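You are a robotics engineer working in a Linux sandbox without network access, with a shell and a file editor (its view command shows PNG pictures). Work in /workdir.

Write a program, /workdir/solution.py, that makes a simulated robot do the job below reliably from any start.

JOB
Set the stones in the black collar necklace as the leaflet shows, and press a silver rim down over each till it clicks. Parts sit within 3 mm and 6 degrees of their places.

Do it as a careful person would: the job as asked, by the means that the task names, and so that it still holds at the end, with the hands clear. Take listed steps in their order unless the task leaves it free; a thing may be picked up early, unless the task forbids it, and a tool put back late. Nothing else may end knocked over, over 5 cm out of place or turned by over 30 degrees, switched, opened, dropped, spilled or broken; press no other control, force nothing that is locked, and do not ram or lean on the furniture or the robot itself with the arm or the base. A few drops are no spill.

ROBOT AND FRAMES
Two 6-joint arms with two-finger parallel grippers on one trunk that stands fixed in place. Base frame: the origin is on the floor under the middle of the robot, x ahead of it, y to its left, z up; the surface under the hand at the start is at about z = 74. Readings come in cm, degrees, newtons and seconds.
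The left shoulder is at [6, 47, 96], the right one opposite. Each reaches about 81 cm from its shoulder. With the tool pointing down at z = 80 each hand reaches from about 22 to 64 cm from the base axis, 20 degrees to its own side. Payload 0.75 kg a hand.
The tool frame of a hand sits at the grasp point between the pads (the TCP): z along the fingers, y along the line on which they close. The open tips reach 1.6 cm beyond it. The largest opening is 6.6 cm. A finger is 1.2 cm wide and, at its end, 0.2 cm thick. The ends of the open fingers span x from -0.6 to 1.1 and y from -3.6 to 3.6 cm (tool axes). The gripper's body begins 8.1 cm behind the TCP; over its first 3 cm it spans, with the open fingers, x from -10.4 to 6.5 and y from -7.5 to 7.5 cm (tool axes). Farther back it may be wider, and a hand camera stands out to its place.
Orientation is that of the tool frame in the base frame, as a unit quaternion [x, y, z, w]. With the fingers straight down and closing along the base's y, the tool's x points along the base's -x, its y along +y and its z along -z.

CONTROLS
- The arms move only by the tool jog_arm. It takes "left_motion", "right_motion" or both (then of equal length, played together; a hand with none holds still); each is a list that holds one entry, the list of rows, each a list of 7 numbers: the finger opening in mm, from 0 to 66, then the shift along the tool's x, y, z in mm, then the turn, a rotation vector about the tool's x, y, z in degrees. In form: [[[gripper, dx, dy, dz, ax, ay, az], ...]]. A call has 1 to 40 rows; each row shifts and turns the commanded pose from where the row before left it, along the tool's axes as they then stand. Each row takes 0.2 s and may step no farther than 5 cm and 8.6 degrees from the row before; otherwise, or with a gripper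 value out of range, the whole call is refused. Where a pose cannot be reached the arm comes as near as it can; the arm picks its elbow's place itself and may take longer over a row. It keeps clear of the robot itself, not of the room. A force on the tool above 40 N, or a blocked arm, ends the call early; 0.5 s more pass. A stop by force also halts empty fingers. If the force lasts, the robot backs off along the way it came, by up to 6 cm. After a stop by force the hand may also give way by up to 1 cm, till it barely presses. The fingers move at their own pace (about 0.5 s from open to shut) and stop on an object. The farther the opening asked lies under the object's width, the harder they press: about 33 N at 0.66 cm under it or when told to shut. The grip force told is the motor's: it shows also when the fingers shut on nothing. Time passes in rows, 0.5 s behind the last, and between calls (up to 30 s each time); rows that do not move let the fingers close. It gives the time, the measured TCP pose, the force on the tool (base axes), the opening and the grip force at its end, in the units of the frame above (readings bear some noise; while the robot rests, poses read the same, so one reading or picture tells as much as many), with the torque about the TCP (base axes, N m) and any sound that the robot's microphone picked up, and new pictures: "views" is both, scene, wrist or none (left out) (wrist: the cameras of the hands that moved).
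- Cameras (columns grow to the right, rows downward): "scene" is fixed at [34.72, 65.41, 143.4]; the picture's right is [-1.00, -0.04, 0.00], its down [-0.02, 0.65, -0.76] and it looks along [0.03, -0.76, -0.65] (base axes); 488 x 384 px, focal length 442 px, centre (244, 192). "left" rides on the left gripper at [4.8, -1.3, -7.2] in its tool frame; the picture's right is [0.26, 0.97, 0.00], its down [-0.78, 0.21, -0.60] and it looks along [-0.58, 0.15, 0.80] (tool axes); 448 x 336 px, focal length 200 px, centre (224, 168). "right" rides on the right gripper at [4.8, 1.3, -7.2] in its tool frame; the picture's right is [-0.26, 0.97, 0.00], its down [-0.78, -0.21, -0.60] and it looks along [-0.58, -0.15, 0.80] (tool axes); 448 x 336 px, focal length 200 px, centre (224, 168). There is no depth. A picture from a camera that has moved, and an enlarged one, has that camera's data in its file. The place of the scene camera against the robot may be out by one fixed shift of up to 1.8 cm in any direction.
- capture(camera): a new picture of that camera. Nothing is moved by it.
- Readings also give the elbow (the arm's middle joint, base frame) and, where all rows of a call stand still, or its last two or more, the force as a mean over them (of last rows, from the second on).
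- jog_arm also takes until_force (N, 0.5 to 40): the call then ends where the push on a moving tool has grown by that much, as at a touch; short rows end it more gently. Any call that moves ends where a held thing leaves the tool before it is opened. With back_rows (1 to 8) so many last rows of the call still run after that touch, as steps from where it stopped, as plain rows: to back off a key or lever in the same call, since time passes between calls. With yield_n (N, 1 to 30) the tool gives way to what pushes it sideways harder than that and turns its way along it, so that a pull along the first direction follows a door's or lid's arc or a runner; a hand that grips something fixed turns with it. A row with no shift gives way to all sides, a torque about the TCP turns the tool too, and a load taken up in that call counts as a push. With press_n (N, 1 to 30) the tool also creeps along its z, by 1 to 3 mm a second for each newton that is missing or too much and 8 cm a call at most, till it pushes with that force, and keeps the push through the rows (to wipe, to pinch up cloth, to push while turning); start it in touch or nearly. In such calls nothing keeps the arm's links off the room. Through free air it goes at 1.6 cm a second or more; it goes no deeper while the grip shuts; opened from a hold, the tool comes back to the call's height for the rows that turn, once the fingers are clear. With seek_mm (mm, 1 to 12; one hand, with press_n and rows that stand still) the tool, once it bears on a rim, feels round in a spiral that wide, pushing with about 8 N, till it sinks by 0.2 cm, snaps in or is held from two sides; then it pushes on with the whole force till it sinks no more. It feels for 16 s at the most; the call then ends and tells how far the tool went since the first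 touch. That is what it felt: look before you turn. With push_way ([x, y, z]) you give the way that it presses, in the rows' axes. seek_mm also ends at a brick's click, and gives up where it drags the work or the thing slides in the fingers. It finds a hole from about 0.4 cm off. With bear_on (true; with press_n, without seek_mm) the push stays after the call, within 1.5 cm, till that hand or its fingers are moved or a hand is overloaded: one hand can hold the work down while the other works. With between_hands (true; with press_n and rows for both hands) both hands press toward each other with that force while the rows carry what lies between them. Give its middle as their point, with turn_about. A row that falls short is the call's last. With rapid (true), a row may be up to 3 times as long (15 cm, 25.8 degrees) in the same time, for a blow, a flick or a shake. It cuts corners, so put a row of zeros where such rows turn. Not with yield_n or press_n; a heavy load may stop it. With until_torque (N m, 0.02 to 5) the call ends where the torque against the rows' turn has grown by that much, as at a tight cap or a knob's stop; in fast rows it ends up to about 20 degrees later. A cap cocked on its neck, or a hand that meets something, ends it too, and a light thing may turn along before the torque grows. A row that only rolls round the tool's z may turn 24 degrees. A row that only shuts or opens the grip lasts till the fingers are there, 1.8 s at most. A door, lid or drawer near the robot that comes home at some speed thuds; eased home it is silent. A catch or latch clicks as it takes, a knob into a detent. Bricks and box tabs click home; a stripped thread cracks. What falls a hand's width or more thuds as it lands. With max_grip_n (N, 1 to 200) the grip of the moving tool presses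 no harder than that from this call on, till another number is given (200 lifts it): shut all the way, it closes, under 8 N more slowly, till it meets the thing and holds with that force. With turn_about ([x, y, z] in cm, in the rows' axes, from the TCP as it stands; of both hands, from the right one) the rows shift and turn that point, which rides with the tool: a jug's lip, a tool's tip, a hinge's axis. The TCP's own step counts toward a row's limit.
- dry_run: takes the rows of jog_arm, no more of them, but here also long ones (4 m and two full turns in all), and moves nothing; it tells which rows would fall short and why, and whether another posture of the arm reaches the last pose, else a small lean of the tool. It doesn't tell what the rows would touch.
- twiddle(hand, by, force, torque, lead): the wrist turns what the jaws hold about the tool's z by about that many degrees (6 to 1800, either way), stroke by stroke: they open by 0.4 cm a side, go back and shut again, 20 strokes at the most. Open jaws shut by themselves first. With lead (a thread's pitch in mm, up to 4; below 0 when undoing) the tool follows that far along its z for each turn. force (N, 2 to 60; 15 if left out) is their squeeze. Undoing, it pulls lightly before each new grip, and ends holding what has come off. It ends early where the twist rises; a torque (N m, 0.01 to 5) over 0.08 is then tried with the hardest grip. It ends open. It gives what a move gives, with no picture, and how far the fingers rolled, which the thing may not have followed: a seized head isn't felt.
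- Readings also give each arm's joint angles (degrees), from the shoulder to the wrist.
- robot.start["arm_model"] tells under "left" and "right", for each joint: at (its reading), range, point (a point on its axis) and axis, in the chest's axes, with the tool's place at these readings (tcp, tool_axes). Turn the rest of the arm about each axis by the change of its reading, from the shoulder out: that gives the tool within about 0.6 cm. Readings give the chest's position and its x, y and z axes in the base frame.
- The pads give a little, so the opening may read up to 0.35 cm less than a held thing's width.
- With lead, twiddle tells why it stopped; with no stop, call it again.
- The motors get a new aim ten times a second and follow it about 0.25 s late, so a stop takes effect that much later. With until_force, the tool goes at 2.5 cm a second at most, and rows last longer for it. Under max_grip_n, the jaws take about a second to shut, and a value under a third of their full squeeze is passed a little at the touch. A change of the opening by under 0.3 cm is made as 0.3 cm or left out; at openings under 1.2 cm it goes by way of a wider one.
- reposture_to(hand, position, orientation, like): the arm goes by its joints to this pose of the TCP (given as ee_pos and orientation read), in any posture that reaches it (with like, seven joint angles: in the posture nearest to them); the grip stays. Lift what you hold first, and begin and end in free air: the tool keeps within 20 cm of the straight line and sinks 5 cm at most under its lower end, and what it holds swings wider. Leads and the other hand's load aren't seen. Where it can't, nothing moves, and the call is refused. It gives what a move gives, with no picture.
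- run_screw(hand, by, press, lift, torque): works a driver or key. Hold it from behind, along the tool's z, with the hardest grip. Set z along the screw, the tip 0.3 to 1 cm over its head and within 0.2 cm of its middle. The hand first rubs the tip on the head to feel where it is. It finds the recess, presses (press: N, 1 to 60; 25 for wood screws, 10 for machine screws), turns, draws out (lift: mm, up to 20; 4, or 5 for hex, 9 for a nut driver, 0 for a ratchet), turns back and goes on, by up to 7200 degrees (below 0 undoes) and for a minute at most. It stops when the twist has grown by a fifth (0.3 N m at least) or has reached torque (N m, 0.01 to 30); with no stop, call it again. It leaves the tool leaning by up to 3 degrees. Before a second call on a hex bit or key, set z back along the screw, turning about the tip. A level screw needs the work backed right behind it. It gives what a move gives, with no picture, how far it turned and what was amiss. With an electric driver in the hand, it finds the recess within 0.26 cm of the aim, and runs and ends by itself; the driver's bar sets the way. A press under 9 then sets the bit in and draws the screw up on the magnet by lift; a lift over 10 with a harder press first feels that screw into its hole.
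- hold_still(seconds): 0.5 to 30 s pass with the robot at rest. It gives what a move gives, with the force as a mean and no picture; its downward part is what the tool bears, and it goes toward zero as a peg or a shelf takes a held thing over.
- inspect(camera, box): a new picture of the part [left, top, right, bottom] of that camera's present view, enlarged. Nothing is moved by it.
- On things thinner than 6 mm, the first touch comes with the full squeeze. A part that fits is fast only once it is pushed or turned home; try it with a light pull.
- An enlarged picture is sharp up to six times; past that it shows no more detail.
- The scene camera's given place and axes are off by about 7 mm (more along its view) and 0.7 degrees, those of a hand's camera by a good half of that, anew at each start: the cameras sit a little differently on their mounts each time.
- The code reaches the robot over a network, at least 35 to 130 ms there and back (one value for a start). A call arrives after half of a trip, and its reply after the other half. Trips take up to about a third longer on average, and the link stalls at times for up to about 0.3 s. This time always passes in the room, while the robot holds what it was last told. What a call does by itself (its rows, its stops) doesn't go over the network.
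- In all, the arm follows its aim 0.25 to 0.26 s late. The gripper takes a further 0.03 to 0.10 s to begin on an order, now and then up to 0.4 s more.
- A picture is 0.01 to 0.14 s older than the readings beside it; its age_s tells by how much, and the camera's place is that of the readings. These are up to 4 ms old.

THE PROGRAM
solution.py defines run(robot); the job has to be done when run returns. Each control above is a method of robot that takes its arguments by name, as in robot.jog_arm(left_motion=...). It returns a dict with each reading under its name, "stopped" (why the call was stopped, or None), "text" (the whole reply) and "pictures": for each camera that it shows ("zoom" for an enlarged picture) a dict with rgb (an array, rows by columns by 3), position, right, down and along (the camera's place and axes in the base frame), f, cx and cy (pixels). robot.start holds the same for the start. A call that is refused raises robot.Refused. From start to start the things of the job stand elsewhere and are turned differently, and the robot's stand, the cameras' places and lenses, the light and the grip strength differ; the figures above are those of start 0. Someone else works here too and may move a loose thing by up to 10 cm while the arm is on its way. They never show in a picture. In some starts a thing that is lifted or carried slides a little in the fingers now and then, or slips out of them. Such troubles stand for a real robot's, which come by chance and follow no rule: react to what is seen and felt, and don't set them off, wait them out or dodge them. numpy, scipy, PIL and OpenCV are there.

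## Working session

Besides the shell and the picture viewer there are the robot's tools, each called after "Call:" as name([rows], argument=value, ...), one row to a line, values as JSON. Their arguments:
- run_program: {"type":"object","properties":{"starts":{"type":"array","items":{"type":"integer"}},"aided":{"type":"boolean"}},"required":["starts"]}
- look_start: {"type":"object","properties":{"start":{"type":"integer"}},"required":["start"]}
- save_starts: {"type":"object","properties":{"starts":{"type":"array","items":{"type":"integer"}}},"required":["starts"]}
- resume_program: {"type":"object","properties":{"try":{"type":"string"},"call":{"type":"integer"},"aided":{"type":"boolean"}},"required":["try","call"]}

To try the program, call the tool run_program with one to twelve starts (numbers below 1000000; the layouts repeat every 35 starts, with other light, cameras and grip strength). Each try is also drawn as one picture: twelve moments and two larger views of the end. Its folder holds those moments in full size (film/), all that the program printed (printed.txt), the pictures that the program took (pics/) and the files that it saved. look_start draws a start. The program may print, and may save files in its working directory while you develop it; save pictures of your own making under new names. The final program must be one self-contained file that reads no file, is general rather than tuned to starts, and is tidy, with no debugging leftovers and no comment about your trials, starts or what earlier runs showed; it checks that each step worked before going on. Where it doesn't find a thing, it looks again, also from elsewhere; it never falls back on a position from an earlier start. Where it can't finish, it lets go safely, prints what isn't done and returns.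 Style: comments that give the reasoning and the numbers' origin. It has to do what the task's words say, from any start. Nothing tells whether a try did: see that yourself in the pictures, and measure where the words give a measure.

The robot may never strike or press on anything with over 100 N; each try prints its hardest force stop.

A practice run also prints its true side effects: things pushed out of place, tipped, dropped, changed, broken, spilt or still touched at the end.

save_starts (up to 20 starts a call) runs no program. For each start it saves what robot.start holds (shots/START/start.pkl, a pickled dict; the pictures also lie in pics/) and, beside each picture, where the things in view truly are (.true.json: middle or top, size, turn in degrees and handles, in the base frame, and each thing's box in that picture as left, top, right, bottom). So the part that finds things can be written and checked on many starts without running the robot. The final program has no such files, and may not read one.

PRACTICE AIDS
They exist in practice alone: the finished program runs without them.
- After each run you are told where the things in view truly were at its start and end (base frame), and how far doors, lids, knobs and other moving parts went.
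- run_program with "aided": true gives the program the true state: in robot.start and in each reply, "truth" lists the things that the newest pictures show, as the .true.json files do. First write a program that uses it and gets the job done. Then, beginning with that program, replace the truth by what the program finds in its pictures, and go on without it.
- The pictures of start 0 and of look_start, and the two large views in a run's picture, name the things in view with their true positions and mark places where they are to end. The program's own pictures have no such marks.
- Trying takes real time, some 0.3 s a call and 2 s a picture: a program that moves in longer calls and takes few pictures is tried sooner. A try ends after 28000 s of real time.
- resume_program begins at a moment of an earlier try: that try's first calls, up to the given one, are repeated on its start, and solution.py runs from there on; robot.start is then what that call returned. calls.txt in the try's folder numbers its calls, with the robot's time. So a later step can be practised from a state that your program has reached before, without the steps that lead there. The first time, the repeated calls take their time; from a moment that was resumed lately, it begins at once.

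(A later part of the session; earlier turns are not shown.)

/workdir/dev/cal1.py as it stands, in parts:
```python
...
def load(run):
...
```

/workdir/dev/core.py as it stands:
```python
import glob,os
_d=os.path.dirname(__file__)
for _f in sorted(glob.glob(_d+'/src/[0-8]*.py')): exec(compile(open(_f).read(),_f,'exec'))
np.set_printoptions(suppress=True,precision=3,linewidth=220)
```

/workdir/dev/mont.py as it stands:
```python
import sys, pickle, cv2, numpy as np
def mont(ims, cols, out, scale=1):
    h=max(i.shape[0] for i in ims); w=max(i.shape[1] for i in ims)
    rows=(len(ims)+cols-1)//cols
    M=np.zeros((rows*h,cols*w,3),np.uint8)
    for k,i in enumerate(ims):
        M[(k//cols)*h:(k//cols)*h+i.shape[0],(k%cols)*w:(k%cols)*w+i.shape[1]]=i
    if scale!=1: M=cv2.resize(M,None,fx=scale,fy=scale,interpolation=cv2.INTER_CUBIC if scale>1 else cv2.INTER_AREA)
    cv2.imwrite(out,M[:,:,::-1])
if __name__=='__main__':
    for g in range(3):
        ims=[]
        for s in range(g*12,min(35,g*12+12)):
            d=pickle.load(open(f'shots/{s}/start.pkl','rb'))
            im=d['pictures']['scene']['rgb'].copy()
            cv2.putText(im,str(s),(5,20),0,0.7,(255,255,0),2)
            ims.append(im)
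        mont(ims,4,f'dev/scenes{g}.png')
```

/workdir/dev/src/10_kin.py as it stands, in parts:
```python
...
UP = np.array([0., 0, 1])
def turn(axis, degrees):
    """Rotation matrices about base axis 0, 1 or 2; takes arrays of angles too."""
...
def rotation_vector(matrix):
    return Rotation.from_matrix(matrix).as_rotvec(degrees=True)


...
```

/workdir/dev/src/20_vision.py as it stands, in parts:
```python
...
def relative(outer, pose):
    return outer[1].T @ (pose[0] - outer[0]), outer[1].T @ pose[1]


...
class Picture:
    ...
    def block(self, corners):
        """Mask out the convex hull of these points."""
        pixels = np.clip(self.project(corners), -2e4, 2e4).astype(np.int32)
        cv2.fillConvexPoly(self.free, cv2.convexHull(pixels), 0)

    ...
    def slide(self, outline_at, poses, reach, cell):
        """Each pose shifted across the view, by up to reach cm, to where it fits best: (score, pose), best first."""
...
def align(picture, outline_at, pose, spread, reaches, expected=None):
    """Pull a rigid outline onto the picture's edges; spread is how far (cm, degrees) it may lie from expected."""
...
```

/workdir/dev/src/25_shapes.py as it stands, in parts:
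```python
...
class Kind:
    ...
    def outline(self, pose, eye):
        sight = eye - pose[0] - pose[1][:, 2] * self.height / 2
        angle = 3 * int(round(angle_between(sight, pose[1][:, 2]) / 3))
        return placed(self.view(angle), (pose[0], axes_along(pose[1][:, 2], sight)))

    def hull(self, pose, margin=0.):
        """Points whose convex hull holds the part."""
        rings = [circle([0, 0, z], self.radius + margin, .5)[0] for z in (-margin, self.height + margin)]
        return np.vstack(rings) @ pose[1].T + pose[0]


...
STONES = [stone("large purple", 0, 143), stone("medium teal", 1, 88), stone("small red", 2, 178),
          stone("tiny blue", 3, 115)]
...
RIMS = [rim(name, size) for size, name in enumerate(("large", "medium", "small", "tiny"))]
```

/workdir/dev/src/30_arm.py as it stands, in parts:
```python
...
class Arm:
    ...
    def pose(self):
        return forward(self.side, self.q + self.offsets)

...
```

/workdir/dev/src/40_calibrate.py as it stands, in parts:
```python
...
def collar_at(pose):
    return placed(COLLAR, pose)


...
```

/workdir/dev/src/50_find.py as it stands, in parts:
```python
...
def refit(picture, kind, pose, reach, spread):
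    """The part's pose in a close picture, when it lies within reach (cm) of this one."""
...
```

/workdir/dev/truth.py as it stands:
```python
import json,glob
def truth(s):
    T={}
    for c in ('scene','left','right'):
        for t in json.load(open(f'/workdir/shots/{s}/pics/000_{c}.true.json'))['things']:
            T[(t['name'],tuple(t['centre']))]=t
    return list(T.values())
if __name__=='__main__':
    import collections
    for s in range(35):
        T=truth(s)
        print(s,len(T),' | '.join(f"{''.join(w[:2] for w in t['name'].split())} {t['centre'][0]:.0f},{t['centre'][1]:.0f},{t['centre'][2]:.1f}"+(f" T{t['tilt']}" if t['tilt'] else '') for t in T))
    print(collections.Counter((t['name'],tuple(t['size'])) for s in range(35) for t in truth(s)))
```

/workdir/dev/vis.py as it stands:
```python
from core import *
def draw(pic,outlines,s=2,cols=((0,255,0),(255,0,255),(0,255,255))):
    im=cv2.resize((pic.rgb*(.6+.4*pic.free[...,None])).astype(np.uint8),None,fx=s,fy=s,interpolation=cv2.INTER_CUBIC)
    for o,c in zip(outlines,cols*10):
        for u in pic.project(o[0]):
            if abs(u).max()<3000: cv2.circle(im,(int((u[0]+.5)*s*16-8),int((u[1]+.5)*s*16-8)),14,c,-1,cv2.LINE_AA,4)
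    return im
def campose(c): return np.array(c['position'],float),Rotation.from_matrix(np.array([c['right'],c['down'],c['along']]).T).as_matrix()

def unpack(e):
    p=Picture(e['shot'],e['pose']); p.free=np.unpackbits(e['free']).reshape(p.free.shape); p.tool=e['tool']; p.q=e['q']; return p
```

```bash
cd /workdir; sed -n '/^##/,$p' runs/020_start13/out.txt | cut -c1-200
```

```text
## large purple stone 0 left cost 2.9 lean 27 [-0.   0.   1.4]
 fit 0.71 z 73.84 err [-0.12  0.02  0.14]
 held 0.65 [-0.    0.01  0.06  0.74 -0.08  0.3 ]
   5 near  [0.03 0.17 1.38] d [ 0.1  -0.07 -0.02] 0.5 0.8  [([49.0, 5.2, 77.4], 1)]
   6 hover [0.01 0.02 1.09] d [-0.08  0.08  0.1 ] 0.7 0.8  [([49.1, 5.0, 77.0], 1)]
   7 down  [ 0.12 -0.19  0.8 ] d [-0.05  0.02  0.12] 0.6 0.6 F [-10.  10.   8.] w 2.45   [([49.2, 4.8, 76.6], 1)]
   8 seek  [ 0.05 -0.2   0.73] d [-0.03  0.07  0.04] 0.7 0.7 F [-0. -1. 11.] w 2.45   [([49.1, 4.7, 76.5], 6)]
 up [-0.86  0.3   0.6 ] [([48.9, 5.2, 76.5], 17)]
## medium teal stone -27 left cost 3.0 lean 27 [-0.   0.   1.4]
 fit 0.75 z 73.83 err [-0.  0. -0.]
 held 0.67 [ 0.02  0.01 -0.    0.77  0.19  0.37]
  14 near  [-0.1   0.22  1.79] d [-0.11  0.23  0.13] 0.7 0.6  [([49.6, 1.9, 77.5], 0)]
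  15 hover [ 0.2 -0.4  0.8] d [ 0.12 -0.19 -0.01] 0.7 0.6  [([49.8, 1.4, 76.6], 0)]
  16 hover [0.15 0.24 0.84] d [0.33 0.2  0.04] 0.4 0.6  [([49.4, 1.9, 76.5], 1)]
  17 hover [-0.35 -0.2   0.83] d [-0.4  -0.14 -0.  ] 0.7 0.7  [([49.3, 1.6, 76.6], 0)]
  18 hover [ 0.06 -0.09  0.93] d [0.01 0.02 0.05] 0.8 0.7  [([49.7, 1.7, 76.6], 0)]
  19 down  [ 0.22 -0.08  0.76] d [-0.11  0.17 -0.04] 0.7 0.6 F [ 6. -8. 10.] w 2.05   [([49.9, 1.6, 76.5], 5)]
  20 seek  [-0.02 -0.02  0.73] d [-0.07  0.01  0.01] 0.7 0.7 F [-1. -1. 12.] w 2.05   [([49.7, 1.6, 76.5], 7)]
 up [-0.56  0.19  0.84] [([49.7, 1.8, 76.4], 18)]
## small red stone -51.45 left cost 3.3 lean 33 [-0.   0.   1.4]
 fit 0.79 z 74.94 err [-0.07  0.03 -0.02]
 held 0.76 [ 0.03  0.02  0.01 -0.74 -0.33 -0.4 ]
  26 near  [-0.3   0.26  0.84] d [-0.08 -0.   -0.01] 0.7 0.6  [([51.4, -0.6, 76.6], 1)]
  27 hover [ 0.18 -0.19  1.14] d [0.02 0.01 0.04] 0.7 0.6  [([51.9, -1.0, 76.8], 1)]
  28 hover [ 0.2  -0.18  1.05] d [ 0.01 -0.01 -0.09] 0.7 0.6  [([51.9, -1.0, 76.8], 1)]
  29 hover [-0.13  0.12  0.79] d [-0.05  0.07  0.09] 0.5 0.6  [([51.6, -0.8, 76.4], 1)]
  30 hover [ 0.13 -0.27  0.81] d [ 0.04 -0.09 -0.05] 0.8 0.6  [([51.8, -1.1, 76.5], 1)]
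  31 down  [ 0.19 -0.36  0.63] d [-0.02 -0.04 -0.17] 0.8 0.6 F [  9. -11.   5.] w 1.76   [([51.9, -1.2, 76.5], 0)]
  32 seek  [ 0.05 -0.39  0.28] d [-0.42  0.23  0.11] 0.6 0.8 F [ 1. -2. 11.] w 1.76   [([52.1, -1.4, 76.5], 2)]
 up [-0.4  -0.33  0.49] [([51.9, -1.2, 76.4], 25)]
## tiny blue stone -73.95 right cost 3.0 lean 30 [-0.   0.   1.4]
 fit 0.71 z 74.92 err [-0.02 -0.1   0.05]
 held 0.72 [-0.02 -0.01 -0.02 -0.03  0.53  0.  ]
  38 near  [ 0.02 -0.02  1.53] d [-0.04 -0.01 -0.04] 0.6 0.6  [([54.6, -2.3, 77.4], 0)]
  39 hover [0.02 0.1  0.6 ] d [0.01 0.03 0.01] 0.7 0.7  [([54.6, -2.2, 76.4], 0)]
  40 hover [-0.16  0.13  0.82] d [-0.1   0.27  0.07] 0.4 0.6  [([54.5, -2.4, 76.6], 1)]
  41 hover [ 0.07 -0.03  0.93] d [ 0.07 -0.05  0.07] 0.5 0.7  [([54.7, -2.5, 76.6], 1)]
  42 hover [ 0.05 -0.02  0.86] d [0.04 0.01 0.1 ] 0.6 0.7  [([54.6, -2.5, 76.5], 1)]
  43 down  [ 0.26 -0.07  0.8 ] d [-0.01 -0.3   0.07] 0.7 0.7 F [ 5.  3. 10.] w 1.48   [([54.8, -2.3, 76.5], 1)]
  44 seek  [ 0.11 -0.03  0.67] d [-0.07  0.07  0.2 ] 0.4 0.8 F [-0. -2. 12.] w 1.48   [([54.6, -2.5, 76.5], 1)]
 up [-0.51  0.27  1.21] [([54.1, -2.2, 76.3], 26)]
## large rim 0 left cost 3.2 lean 27 [-0.   0.   1.4]
 fit 0.60 z 74.03 err [-0.01 -0.01  0.04]
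 held 0.61 [-0.08 -0.    0.06  0.59 -4.46  0.03]
  50 near  [-0.06 -0.02  2.1 ] d [-0.    0.06  0.11] 0.6 0.7  [([48.8, 5.3, 77.7], 0)]
  51 hover [ 0.02 -0.05  1.06] d [-0.    0.    0.04] 0.6 0.7  [([48.9, 5.2, 76.7], 0)]
  52 down  [ 0.18 -0.28  0.75] d [-0.12 -0.04 -0.15] 0.6 0.6 F [ 2. -3. 11.] w 3.24   [([49.0, 5.1, 76.6], 2)]
  53 seek  [0.2  0.27 0.23] d [-0.08  0.01  0.23] 0.6 0.6 F [ 1. -3. 12.] w 3.24  : it sank and bears again, or is [([49.1, 5.6, 76.1], 1)]
    press 6 F [-7.  6.  7.] w 3.24   [([49.1, 5.4, 76.1], 1)]
    press 10 F [-14.  12.  14.] w 3.24   [([49.1, 5.4, 76.1], 1)]
    press 14 F [-15.  13.  17.] w 3.24   [([49.1, 5.3, 76.0], 1)]
    press 18 F [-19.  16.  21.] w 3.24   [([49.1, 5.3, 76.0], 1)]
    press 22 F [-19.  16.  24.] w 3.24   [([49.1, 5.2, 76.1], 1)]
    press 26 F [-20.  17.  26.] w 3.24  : the force on the tool passed i [([49.2, 5.0, 76.1], 1)]
  54 end   [ 0.15 -0.11  0.49] d [-0.26  0.24  0.25] 0.6 0.6 F [-20.  17.  26.] w 3.24  : the force on the tool passed i [([49.2, 5.0, 76.1], 1)]
 up [ 0.17 -0.69  3.12] []
## medium rim -27 right cost 3.0 lean 27 [-0.   0.   1.4]
 fit 0.69 z 74.84 err [ 0.09 -0.04 -0.01]
 held 0.52 [ 0.04 -0.03  0.02  1.1  -0.68  0.78]
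  60 near  [-0.27 -0.05  1.47] d [-0.01  0.04 -0.02] 0.8 0.8  [([49.7, 1.5, 77.1], 1)]
  61 hover [ 0.06 -0.08  1.18] d [ 0.03 -0.01  0.05] 0.7 0.8  [([50.0, 1.5, 76.7], 1)]
  62 hover [0.03 0.03 1.07] d [-0.01  0.02 -0.02] 0.7 0.8  [([49.9, 1.6, 76.6], 1)]
  63 down  [ 0.11 -0.01  0.42] d [ 0.04 -0.17 -0.07] 0.8 0.6 F [10.  7.  7.] w 2.92   [([50.0, 1.7, 76.1], 1)]
  64 seek  [0.1  0.02 0.42] d [0.16 0.08 0.23] 0.7 0.6 F [ 1. -0. 12.] w 2.84  ): it sank and bears again, or i [([49.7, 1.4, 76.1], 1)]
    push 6 F [3. 4. 6.] w 2.84   [([49.7, 1.4, 76.1], 1)]
    push 10 F [13. 14.  8.] w 2.84   [([49.6, 1.3, 76.1], 1)]
    push 14 F [1. 5. 9.] w 2.84   [([49.6, 1.3, 76.1], 1)]
    push 18 F [15. 17. 12.] w 2.84   [([49.5, 1.2, 76.1], 1)]
    push 22 F [14. 18. 16.] w 2.84   [([49.5, 1.1, 76.1], 1)]
    push 26 F [ 9. 13. 20.] w 2.84   [([49.4, 1.0, 76.1], 1)]
  65 end   [ 0.02 -0.06  0.39] d [ 0.23  0.38 -0.01] 0.8 0.6 F [ 9. 13. 20.] w 2.84   [([49.4, 1.0, 76.1], 1)]
 up [0.34 0.56 1.72] [([49.4, 1.4, 76.1], 0)]
## small rim -51.45 left cost 3.2 lean 33 [-0.   0.   1.4]
 fit 0.75 z 74.00 err [-0.02 -0.03 -0.01]
 held 0.56 [ 0.19  0.02  0.02 -0.9   2.75 -0.83]
  71 near  [0.3  0.15 1.05] d [ 0.4  -0.19 -0.32] 0.7 0.5  [([51.6, -1.3, 76.5], 0)]
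  72 hover [-0.01  0.1   0.81] d [ 0.03 -0.01 -0.14] 0.7 0.5  [([51.3, -1.3, 76.4], 1)]
  73 hover [ 0.06 -0.08  1.26] d [-0.01 -0.01  0.18] 0.7 0.5  [([51.4, -1.5, 76.7], 1)]
  74 hover [-0.14  0.03  0.91] d [-0.15  0.03 -0.12] 0.7 0.5  [([51.3, -1.4, 76.5], 1)]
  75 hover [ 0.09 -0.05  0.89] d [ 0.03 -0.02 -0.02] 0.7 0.5  [([51.5, -1.5, 76.5], 1)]
  76 down  [-0.02 -0.09  0.67] d [-0.25  0.06 -0.04] 0.7 0.7 F [ 6. -7.  5.] w 2.63   [([51.6, -1.6, 76.3], 4)]
  77 seek  [-0.13  0.06  0.39] d [-0.17  0.16  0.25] 0.8 0.7 F [ 2.  0. 11.] w 2.59   [([51.6, -1.6, 76.0], 1)]
    press 6 F [ 8. -6. 11.] w 2.59   [([51.6, -1.5, 76.0], 1)]
    press 10 F [ 8. -6. 12.] w 2.59   [([51.6, -1.6, 76.0], 1)]
    press 14 F [ 3.  0. 16.] w 2.59   [([51.6, -1.6, 76.0], 1)]
    press 18 F [-2.  5. 19.] w 2.59   [([51.7, -1.6, 76.0], 0)]
    press 22 F [-7. 12. 24.] w 2.59   [([51.7, -1.6, 76.0], 0)]
    press 26 F [-12.  18.  29.] w 2.59   [([51.9, -1.7, 76.0], 0)]
  78 end   [ 0.06 -0.1   0.26] d [-0.1   0.04 -0.08] 0.8 0.7 F [-12.  18.  29.] w 2.59   [([51.9, -1.7, 76.0], 0)]
 up [-0.2  -0.22  0.27] [([51.8, -1.8, 76.1], 0)]
## tiny rim -73.95 right cost 3.5 lean 30 [-0.   0.   1.4]
 fit 0.61 z 73.75 err [-0.01  0.11 -0.  ]
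 held 0.50 [ 0.05 -0.07 -0.07  2.51  0.63  1.52]
  84 near  [-0.04 -0.02  1.65] d [-0.09 -0.06 -0.1 ] 0.6 0.7  [([54.2, -2.9, 77.1], 1)]
  85 hover [ 0.03 -0.01  1.35] d [-0.05 -0.04  0.18] 0.5 0.7  [([54.3, -2.8, 76.6], 1)]
  86 down  [0.47 0.17 0.94] d [ 0.17 -0.01  0.06] 0.6 0.7 F [ 8. 10. 10.] w 2.30   [([54.6, -2.6, 76.3], 19)]
  87 seek  [0.72 0.09 0.79] d [ 0.11 -0.1   0.16] 0.5 0.6 F [ 0. -0. 12.] w 2.27   [([54.5, -2.7, 76.3], 20)]
    push 6 F [11.  9. 14.] w 2.27   [([54.4, -2.7, 76.3], 20)]
    push 10 F [ 6.  3. 19.] w 2.27   [([54.3, -2.8, 76.3], 20)]
    push 14 F [ 3. -0. 22.] w 2.27   [([54.2, -2.8, 76.3], 20)]
    push 18 F [11.  8. 25.] w 2.30   [([54.0, -2.9, 76.2], 11)]
    push 22 F [ 9.  6. 27.] w 2.30   [([54.0, -2.9, 76.2], 10)]
    push 26 F [22. 17. 31.] w 2.27  ): the force on the tool passed  [([53.9, -2.9, 76.2], 10)]
  88 end   [-0.18 -0.03  0.61] d [-0.29  0.09 -0.11] 0.7 0.7 F [22. 17. 31.] w 2.27  ): the force on the tool passed  [([53.9, -2.9, 76.2], 10)]
 up [-0.01  0.32  2.28] [([54.0, -2.8, 76.1], 0)]
```

```bash
cd /workdir; for s in 26 32; do sed -n '/^##/,$p' runs/020_start$s/out.txt | grep -v "hover\|near\|held" | cut -c1-150 | head -$([ $s = 26 ] && echo 22 || echo 70); echo; done; sed -n '25,26p' runs/020_start13/out.txt
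```

```text
## large purple stone 0 left cost 3.6 lean 27 [-0.   0.   1.4]
 fit 0.77 z 74.64 err [-0.03 -0.01 -0.11]
   9 down  [ 0.09 -0.12  0.46] d [-0.04 -0.02  0.02] 0.8 0.7 F [ 6. -9.  9.] w 2.46   [([49.2, -0.1, 76.4], 0)]
  10 seek  [ 0.16 -0.04  0.56] d [-0.01  0.07  0.07] 0.8 0.7 F [-3. -0. 11.] w 2.46   [([49.2, -0.1, 76.4], 4)]
 up [2.92 2.88 1.53] []
## medium teal stone -27 left cost 3.3 lean 33 [-0.   0.   1.4]
 fit 0.84 z 74.63 err [ 0.07 -0.09  0.09]
  21 down  [ 0.08 -0.03  0.67] d [-0.13  0.26  0.02] 0.8 0.8 F [ 4. -6.  8.] w 2.06   [([50.2, -3.3, 76.5], 1)]
  22 seek  [ 0.07 -0.14  0.53] d [-0.11  0.04 -0.08] 0.8 0.8 F [-1. -1. 12.] w 2.06   [([50.3, -3.5, 76.5], 3)]
HALT left hand out of reach, approached as far as the arm can
## medium teal stone -27 left cost 3.2 lean 33 [-0.   0.   1.4]
 fit 0.82 z 74.56 err [ 0.08 -0.12 -0.06]
  32 down  [ 0.29 -0.57  1.07] d [-0.12 -0.15 -0.06] 0.5 0.6 F [ 7. -8. 19.] w 2.06   [([50.0, -2.9, 76.1], 2)]
  33 seek  [ 0.64 -0.98  0.48] d [ 0.42 -0.22 -0.19] 0.6 0.6 F [ 3. -0. 12.] w 2.06   [([49.6, -2.8, 76.1], 1)]
HALT left hand out of reach, approached as far as the arm can
## small red stone -51.45 right cost 3.9 lean 27 [-0.   0.   1.4]
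## small red stone -51.45 left cost 4.9 lean 36 [-0.   0.   1.4]
## tiny blue stone -73.95 right cost 2.9 lean 27 [-0.   0.   1.4]
tiny blue stone no plan
## large rim 0 right cost 2.9 lean 27 [-0.   0.   1.4]
 fit 0.57 z 75.55 err [-0.06 -0.02 -0.03]
  46 down  [-0.4  -0.48  0.21] d [-0.41 -0.68 -0.19] 0.4 0.2 F [15. 20. -6.] w 2.60   []

## large purple stone 0 right cost 3.0 lean 27 [-0.   0.   1.4]
 fit 0.77 z 75.22 err [-0.04  0.12  0.08]
   8 down  [-0.07 -0.05  0.74] d [-0.1 -0.1  0.1] 0.6 0.7 F [13.  7. 13.] w 2.46   [([44.1, -10.0, 76.5], 0)]
   9 seek  [0.06 0.05 0.83] d [-0.05 -0.01  0.11] 0.6 0.7 F [-0. -0. 13.] w 2.46   [([44.3, -9.9, 76.4], 3)]
 up [ 0.65 -0.25  1.95] [([44.3, -10.0, 76.4], 12)]
## medium teal stone -27 right cost 3.0 lean 27 [-0.   0.   1.4]
 fit 0.76 z 73.96 err [-0.08 -0.07 -0.03]
  20 down  [0.08 0.11 0.74] d [0.02 0.02 0.15] 0.7 0.6 F [-19. -11.   6.] w 2.06   [([45.1, -13.6, 76.4], 1)]
  21 seek  [0.07 0.13 0.86] d [ 0.1  -0.13  0.21] 0.5 0.7 F [ 0. -0. 12.] w 2.06   [([45.0, -13.5, 76.4], 5)]
 up [-0.   -0.37  0.82] [([44.9, -14.0, 76.4], 18)]
small red stone no plan
small red stone no plan
## tiny blue stone -73.95 right cost 3.0 lean 27 [-0.   0.   1.4]
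 fit 0.73 z 73.93 err [-0.02 -0.05 -0.01]
  32 down  [ 0.1  -0.2   0.73] d [ 0.04 -0.21  0.11] 0.5 0.5 F [-17. -17.  10.] w 1.48   [([49.9, -18.0, 76.4], 0)]
  33 seek  [0.3  0.15 0.57] d [-0.07  0.47 -0.12] 0.7 0.4 F [-1.  5. 12.] w 1.48   [([50.2, -18.1, 76.4], 3)]
 up [ 0.77 -1.43  0.88] [([50.0, -18.0, 76.0], 0)]
## large rim 0 right cost 3.6 lean 27 [-0.   0.   1.4]
 fit 0.65 z 75.06 err [0.01 0.01 0.08]
  44 down  [0.01 0.11 0.63] d [ 0.05 -0.    0.12] 0.8 0.6 F [11.  4. 11.] w 3.28   [([43.9, -10.4, 76.3], 4)]
  45 seek  [0.03 0.09 0.41] d [-0.06 -0.05  0.08] 0.8 0.7 F [-0.  0. 13.] w 3.28   [([44.0, -10.4, 76.1], 5)]
    press 6 F [ 3. -2. 12.] w 3.28   [([44.0, -10.4, 76.1], 5)]
    press 10 F [ 2. -3. 14.] w 3.28   [([44.0, -10.4, 76.1], 5)]
    press 14 F [-2. -7. 18.] w 3.28   [([44.0, -10.4, 76.1], 5)]
    press 18 F [ -7. -10.  20.] w 3.28   [([44.0, -10.4, 76.1], 5)]
    press 22 F [ -7. -10.  24.] w 3.28   [([44.0, -10.3, 76.1], 5)]
    press 26 F [-14. -16.  28.] w 3.28  ): the force on the tool passed  [([44.0, -10.3, 76.2], 5)]
  46 end   [-0.01  0.12  0.42] d [-0.05 -0.12  0.  ] 0.7 0.7 F [-14. -16.  28.] w 3.28  ): the force on the tool passed  [([44.0, -10.3, 76.2], 5)]
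 up [0.18 0.21 1.77] [([44.0, -10.4, 76.1], 0)]
## medium rim -27 right cost 2.9 lean 27 [-0.   0.   1.4]
 fit 0.65 z 75.08 err [-0.11 -0.02 -0.04]
  54 down  [0.11 0.04 0.45] d [0.02 0.04 0.03] 0.8 0.6 F [-20. -12.   7.] w 2.88   [([44.9, -14.0, 76.2], 1)]
  55 seek  [ 0.04 -0.    0.27] d [ 0.08 -0.24  0.02] 0.8 0.8 F [-2. -1. 12.] w 2.88   [([44.7, -13.8, 76.0], 1)]
    push 6 F [-1.  7. 20.] w 2.88 snap  [([44.8, -13.9, 75.9], 1)]
  56 end   [0.05 0.01 0.16] d [-0.1   0.16  0.07] 0.8 0.6 F [-1.  7. 20.] w 2.88 snap  [([44.8, -13.9, 75.9], 1)]
 up [ 0.06 -0.56  0.52] [([45.0, -14.3, 76.2], 1)]
## tiny rim -73.95 right cost 3.0 lean 27 [-0.   0.   1.4]
 fit 0.69 z 74.09 err [-0.02  0.01 -0.01]
  67 down  [-0.1   0.07  0.45] d [-0.14 -0.03 -0.17] 0.8 0.4 F [ 3.  9. 14.] w 2.36   [([49.6, -18.6, 76.3], 5)]
  68 seek  [0.25 0.14 0.44] d [ 0.28 -0.02  0.41] 0.7 0.4 F [-5. -2. 12.] w 2.36 snap ): it sank and bears again, or i [([49.7, -18.4, 76.0], 0)]
 up [0.39 0.3  1.93] [([49.6, -18.4, 75.9], 0)]

    [ 0.44  0.55 -0.57 -3.16  0.38 -1.95] [57.68  4.52 74.82] cpu 0.2
## large purple stone 0 left cost 2.9 lean 27 [-0.   0.   1.4]
```

```bash
cd /workdir/dev; cat > t7.py <<'E'
from vis import *
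import pickle,re,sys
from mont import mont
d='../runs/020_start%s'%sys.argv[1]
L=pickle.load(open(d+'/log.pkl','rb')); L2=[e for e in L if e['tag']!='collar']
K={k.name:k for k in RIMS+STONES}
T={}
for l in open(d+'/out.txt'):
    m=re.match(r' +(\d+) (\w+) .*\(\[([-\d., ]+)\], (\d+)\)',l)
    if m: T[int(m[1])]=(m[2],eval(m[3]))
col=[e for e in L if e['tag']=='collar'][-1]['fit']; col=(col[0],turn(2,rotation_vector(col[1])[2])); ims=[]
for n,e in enumerate(L2,1):
    if n in T and T[n][0] in('near','down'):
        p=unpack(e); k=K[e['kind']]
        f=refit(p,k,e['fit'],.2,[.6,.6,.6,2,2,2]); p.block(k.hull(f.pose,.05))
        best=max((align(p,collar_at,p.slide(collar_at,[(col[0]+dz*UP,col[1])],1.5,2)[0][1],[.6,.6,.6,.7,.7,.7],(8,5,3,2,2)) for dz in(-.6,-.3,0,.3,.6)),key=lambda f:f.matched)
        sd=np.sqrt(np.diag(np.linalg.inv(best.information+np.diag(1/np.square([.6,.6,.6,.7,.7,.7])))))
        loc=relative(best.pose,f.pose)[0]
        print(n,T[n][0],k.name[:12],'true %.2f'%(T[n][1][2]-k.height/2-75.5),'seen %.2f'%(loc[2]-.4),'part dz %.2f'%(f.pose[0]-e['fit'][0])[2],'collar dz %.2f'%(best.pose[0]-col[0])[2],'m %.2f'%(best.matched/best.length),'sd',sd[2].round(2),rotation_vector(best.pose[1]).round(1))
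        if T[n][0]=='down': ims.append(draw(p,[collar_at(best.pose),k.outline(f.pose,p.pose[0])],2))
mont(ims[:4],2,'m.png',1)
E
python3 t7.py 32; grep -B1 -m1 '^##' ../runs/020_start32/out.txt | head -1; grep -B1 -m1 '^##' ../runs/020_start26/out.txt | head -1
```

```text
5 near large purple true 1.05 seen 1.29 part dz -0.01 collar dz -0.04 m 0.87 sd 0.05 [ 0.4 -0.7 -0.3]
8 down large purple true 0.35 seen 0.51 part dz -0.21 collar dz -0.06 m 0.69 sd 0.05 [ 0.3 -0.4 -0.6]
15 near medium teal  true 1.00 seen 1.31 part dz 0.05 collar dz -0.05 m 0.63 sd 0.05 [ 0.1 -1.   0.5]
20 down medium teal  true 0.30 seen 1.46 part dz 0.59 collar dz -0.05 m 0.68 sd 0.04 [-0.2 -1.3  0.3]
27 near tiny blue st true 0.95 seen 1.45 part dz 0.61 collar dz 0.11 m 0.68 sd 0.13 [-0.  -0.2  0.8]
32 down tiny blue st true 0.35 seen 1.46 part dz 0.89 collar dz -0.12 m 0.59 sd 0.1 [-0.1 -0.1 -0.1]
39 near large rim true 1.65 seen 2.15 part dz 0.00 collar dz -0.18 m 0.77 sd 0.06 [ 1.1 -0.9  1.5]
44 down large rim true 0.35 seen 0.71 part dz 0.00 collar dz -0.04 m 0.78 sd 0.05 [ 0.8 -1.1  1.6]
52 near medium rim true 1.95 seen 2.38 part dz -0.01 collar dz -0.08 m 0.61 sd 0.06 [ 0.3 -1.4  0.6]
54 down medium rim true 0.25 seen 0.55 part dz 0.00 collar dz -0.03 m 0.62 sd 0.05 [ 0.6 -1.   0.7]
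62 near tiny rim true 1.65 seen 1.96 part dz -0.08 collar dz 0.09 m 0.83 sd 0.12 [-0.  -0.1  0.1]
67 down tiny rim true 0.35 seen 0.10 part dz 0.01 collar dz 0.33 m 0.69 sd 0.09 [-0.2 -0.1  1.7]
    [-0.69  0.03 -0.36  0.88  0.22 -1.87] [ 52.47 -10.06  74.96] cpu 0.2
    [ 0.04  0.39 -0.44  2.17 -2.56  0.05] [57.05  0.15 75.59] cpu 0.2
```

View /workdir/dev/m.png

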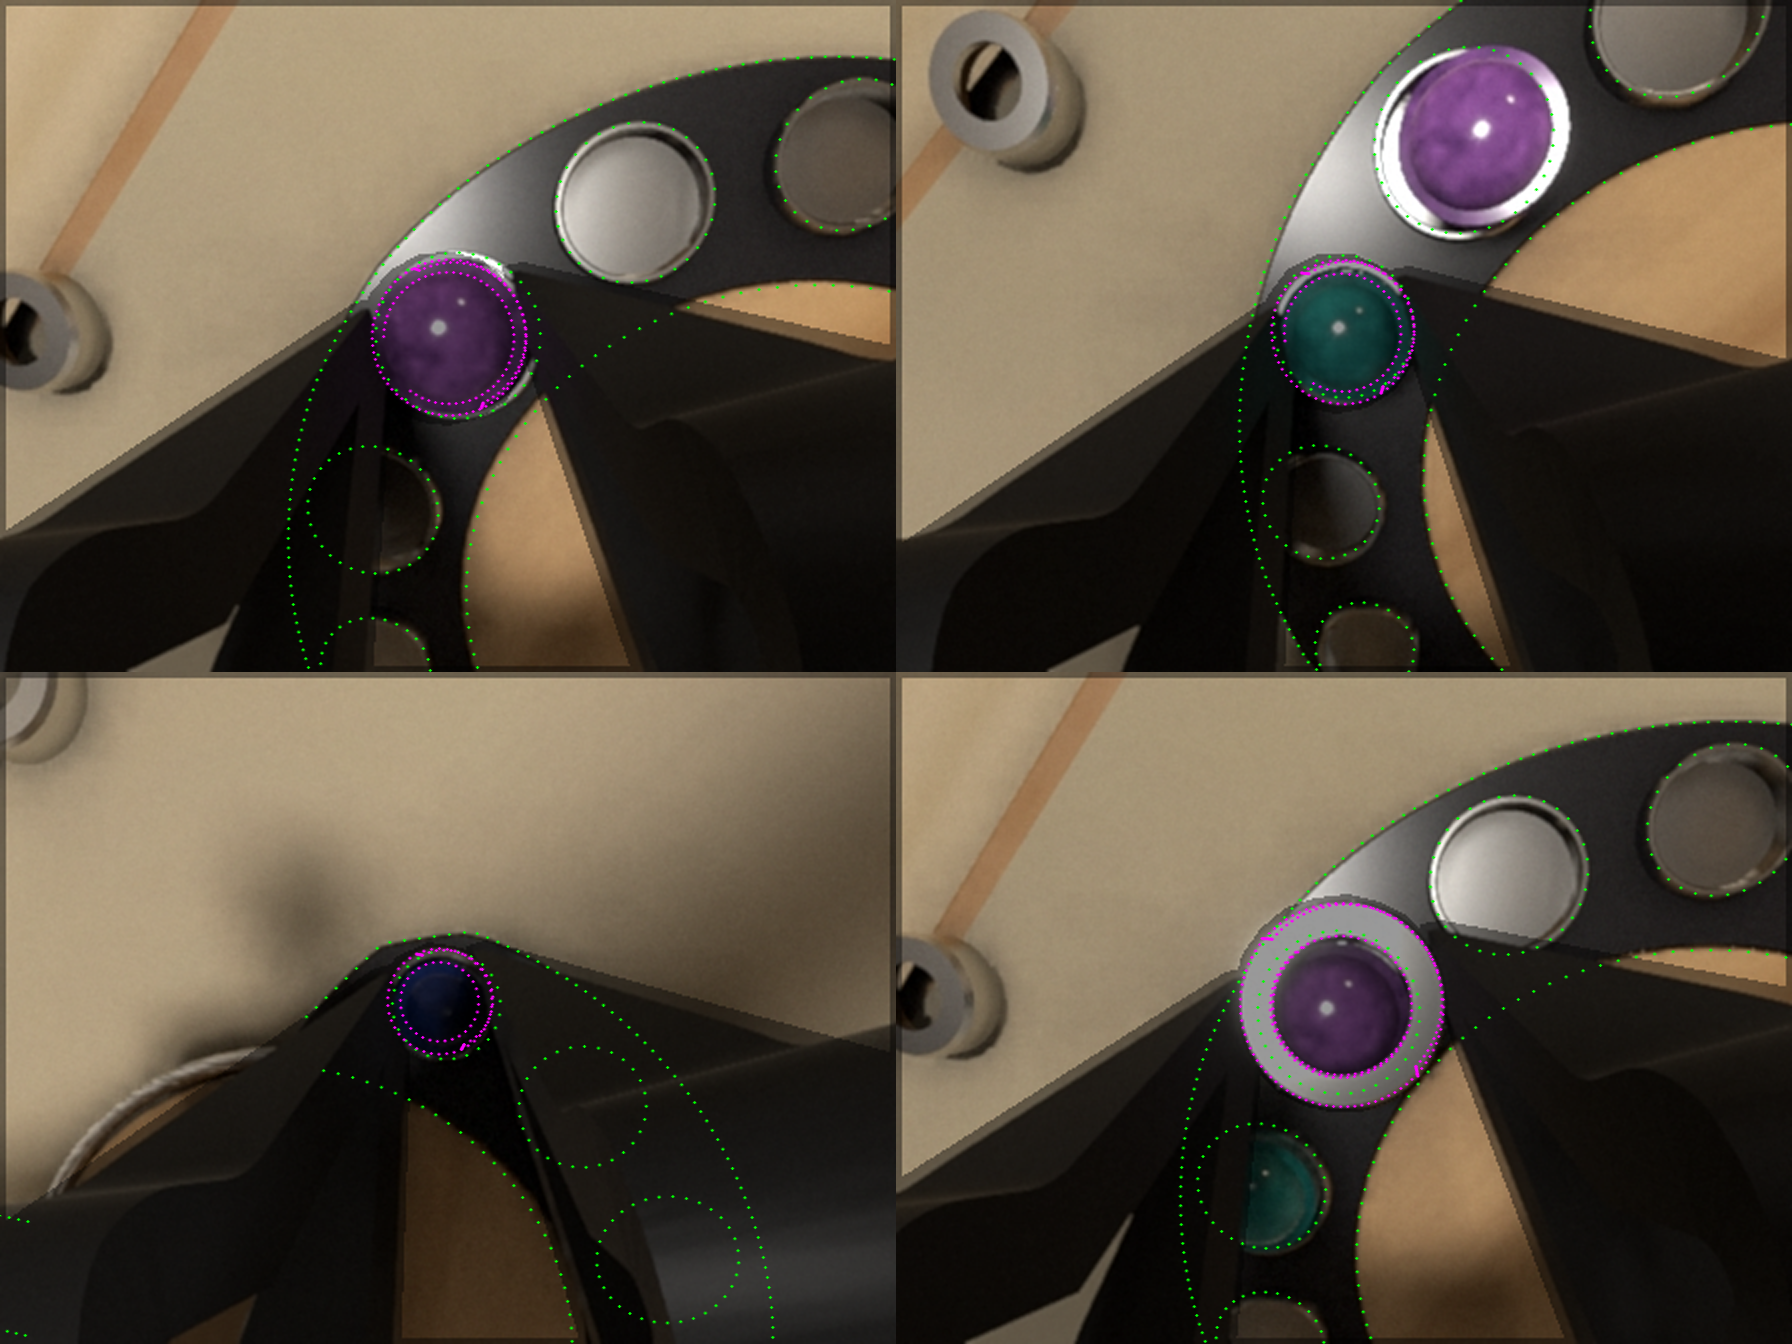

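```bash
cd /workdir/dev; python3 - <<'E'
import cv2,json
from mont import mont
from truth import truth
print([(t['name'],t['size']) for t in truth(13) if 'collar' in t['name']])
ims=[]
for n in (53,54,55,64,65,66,77,78,79):
    im=cv2.imread('../runs/020_start13/s%03d.png'%n)[:,:,::-1]; ims.append(im)
mont(ims,3,'m.png',1.3)
E
```

```text
[('black collar necklace', [17.8, 16.2, 0.9])]
```

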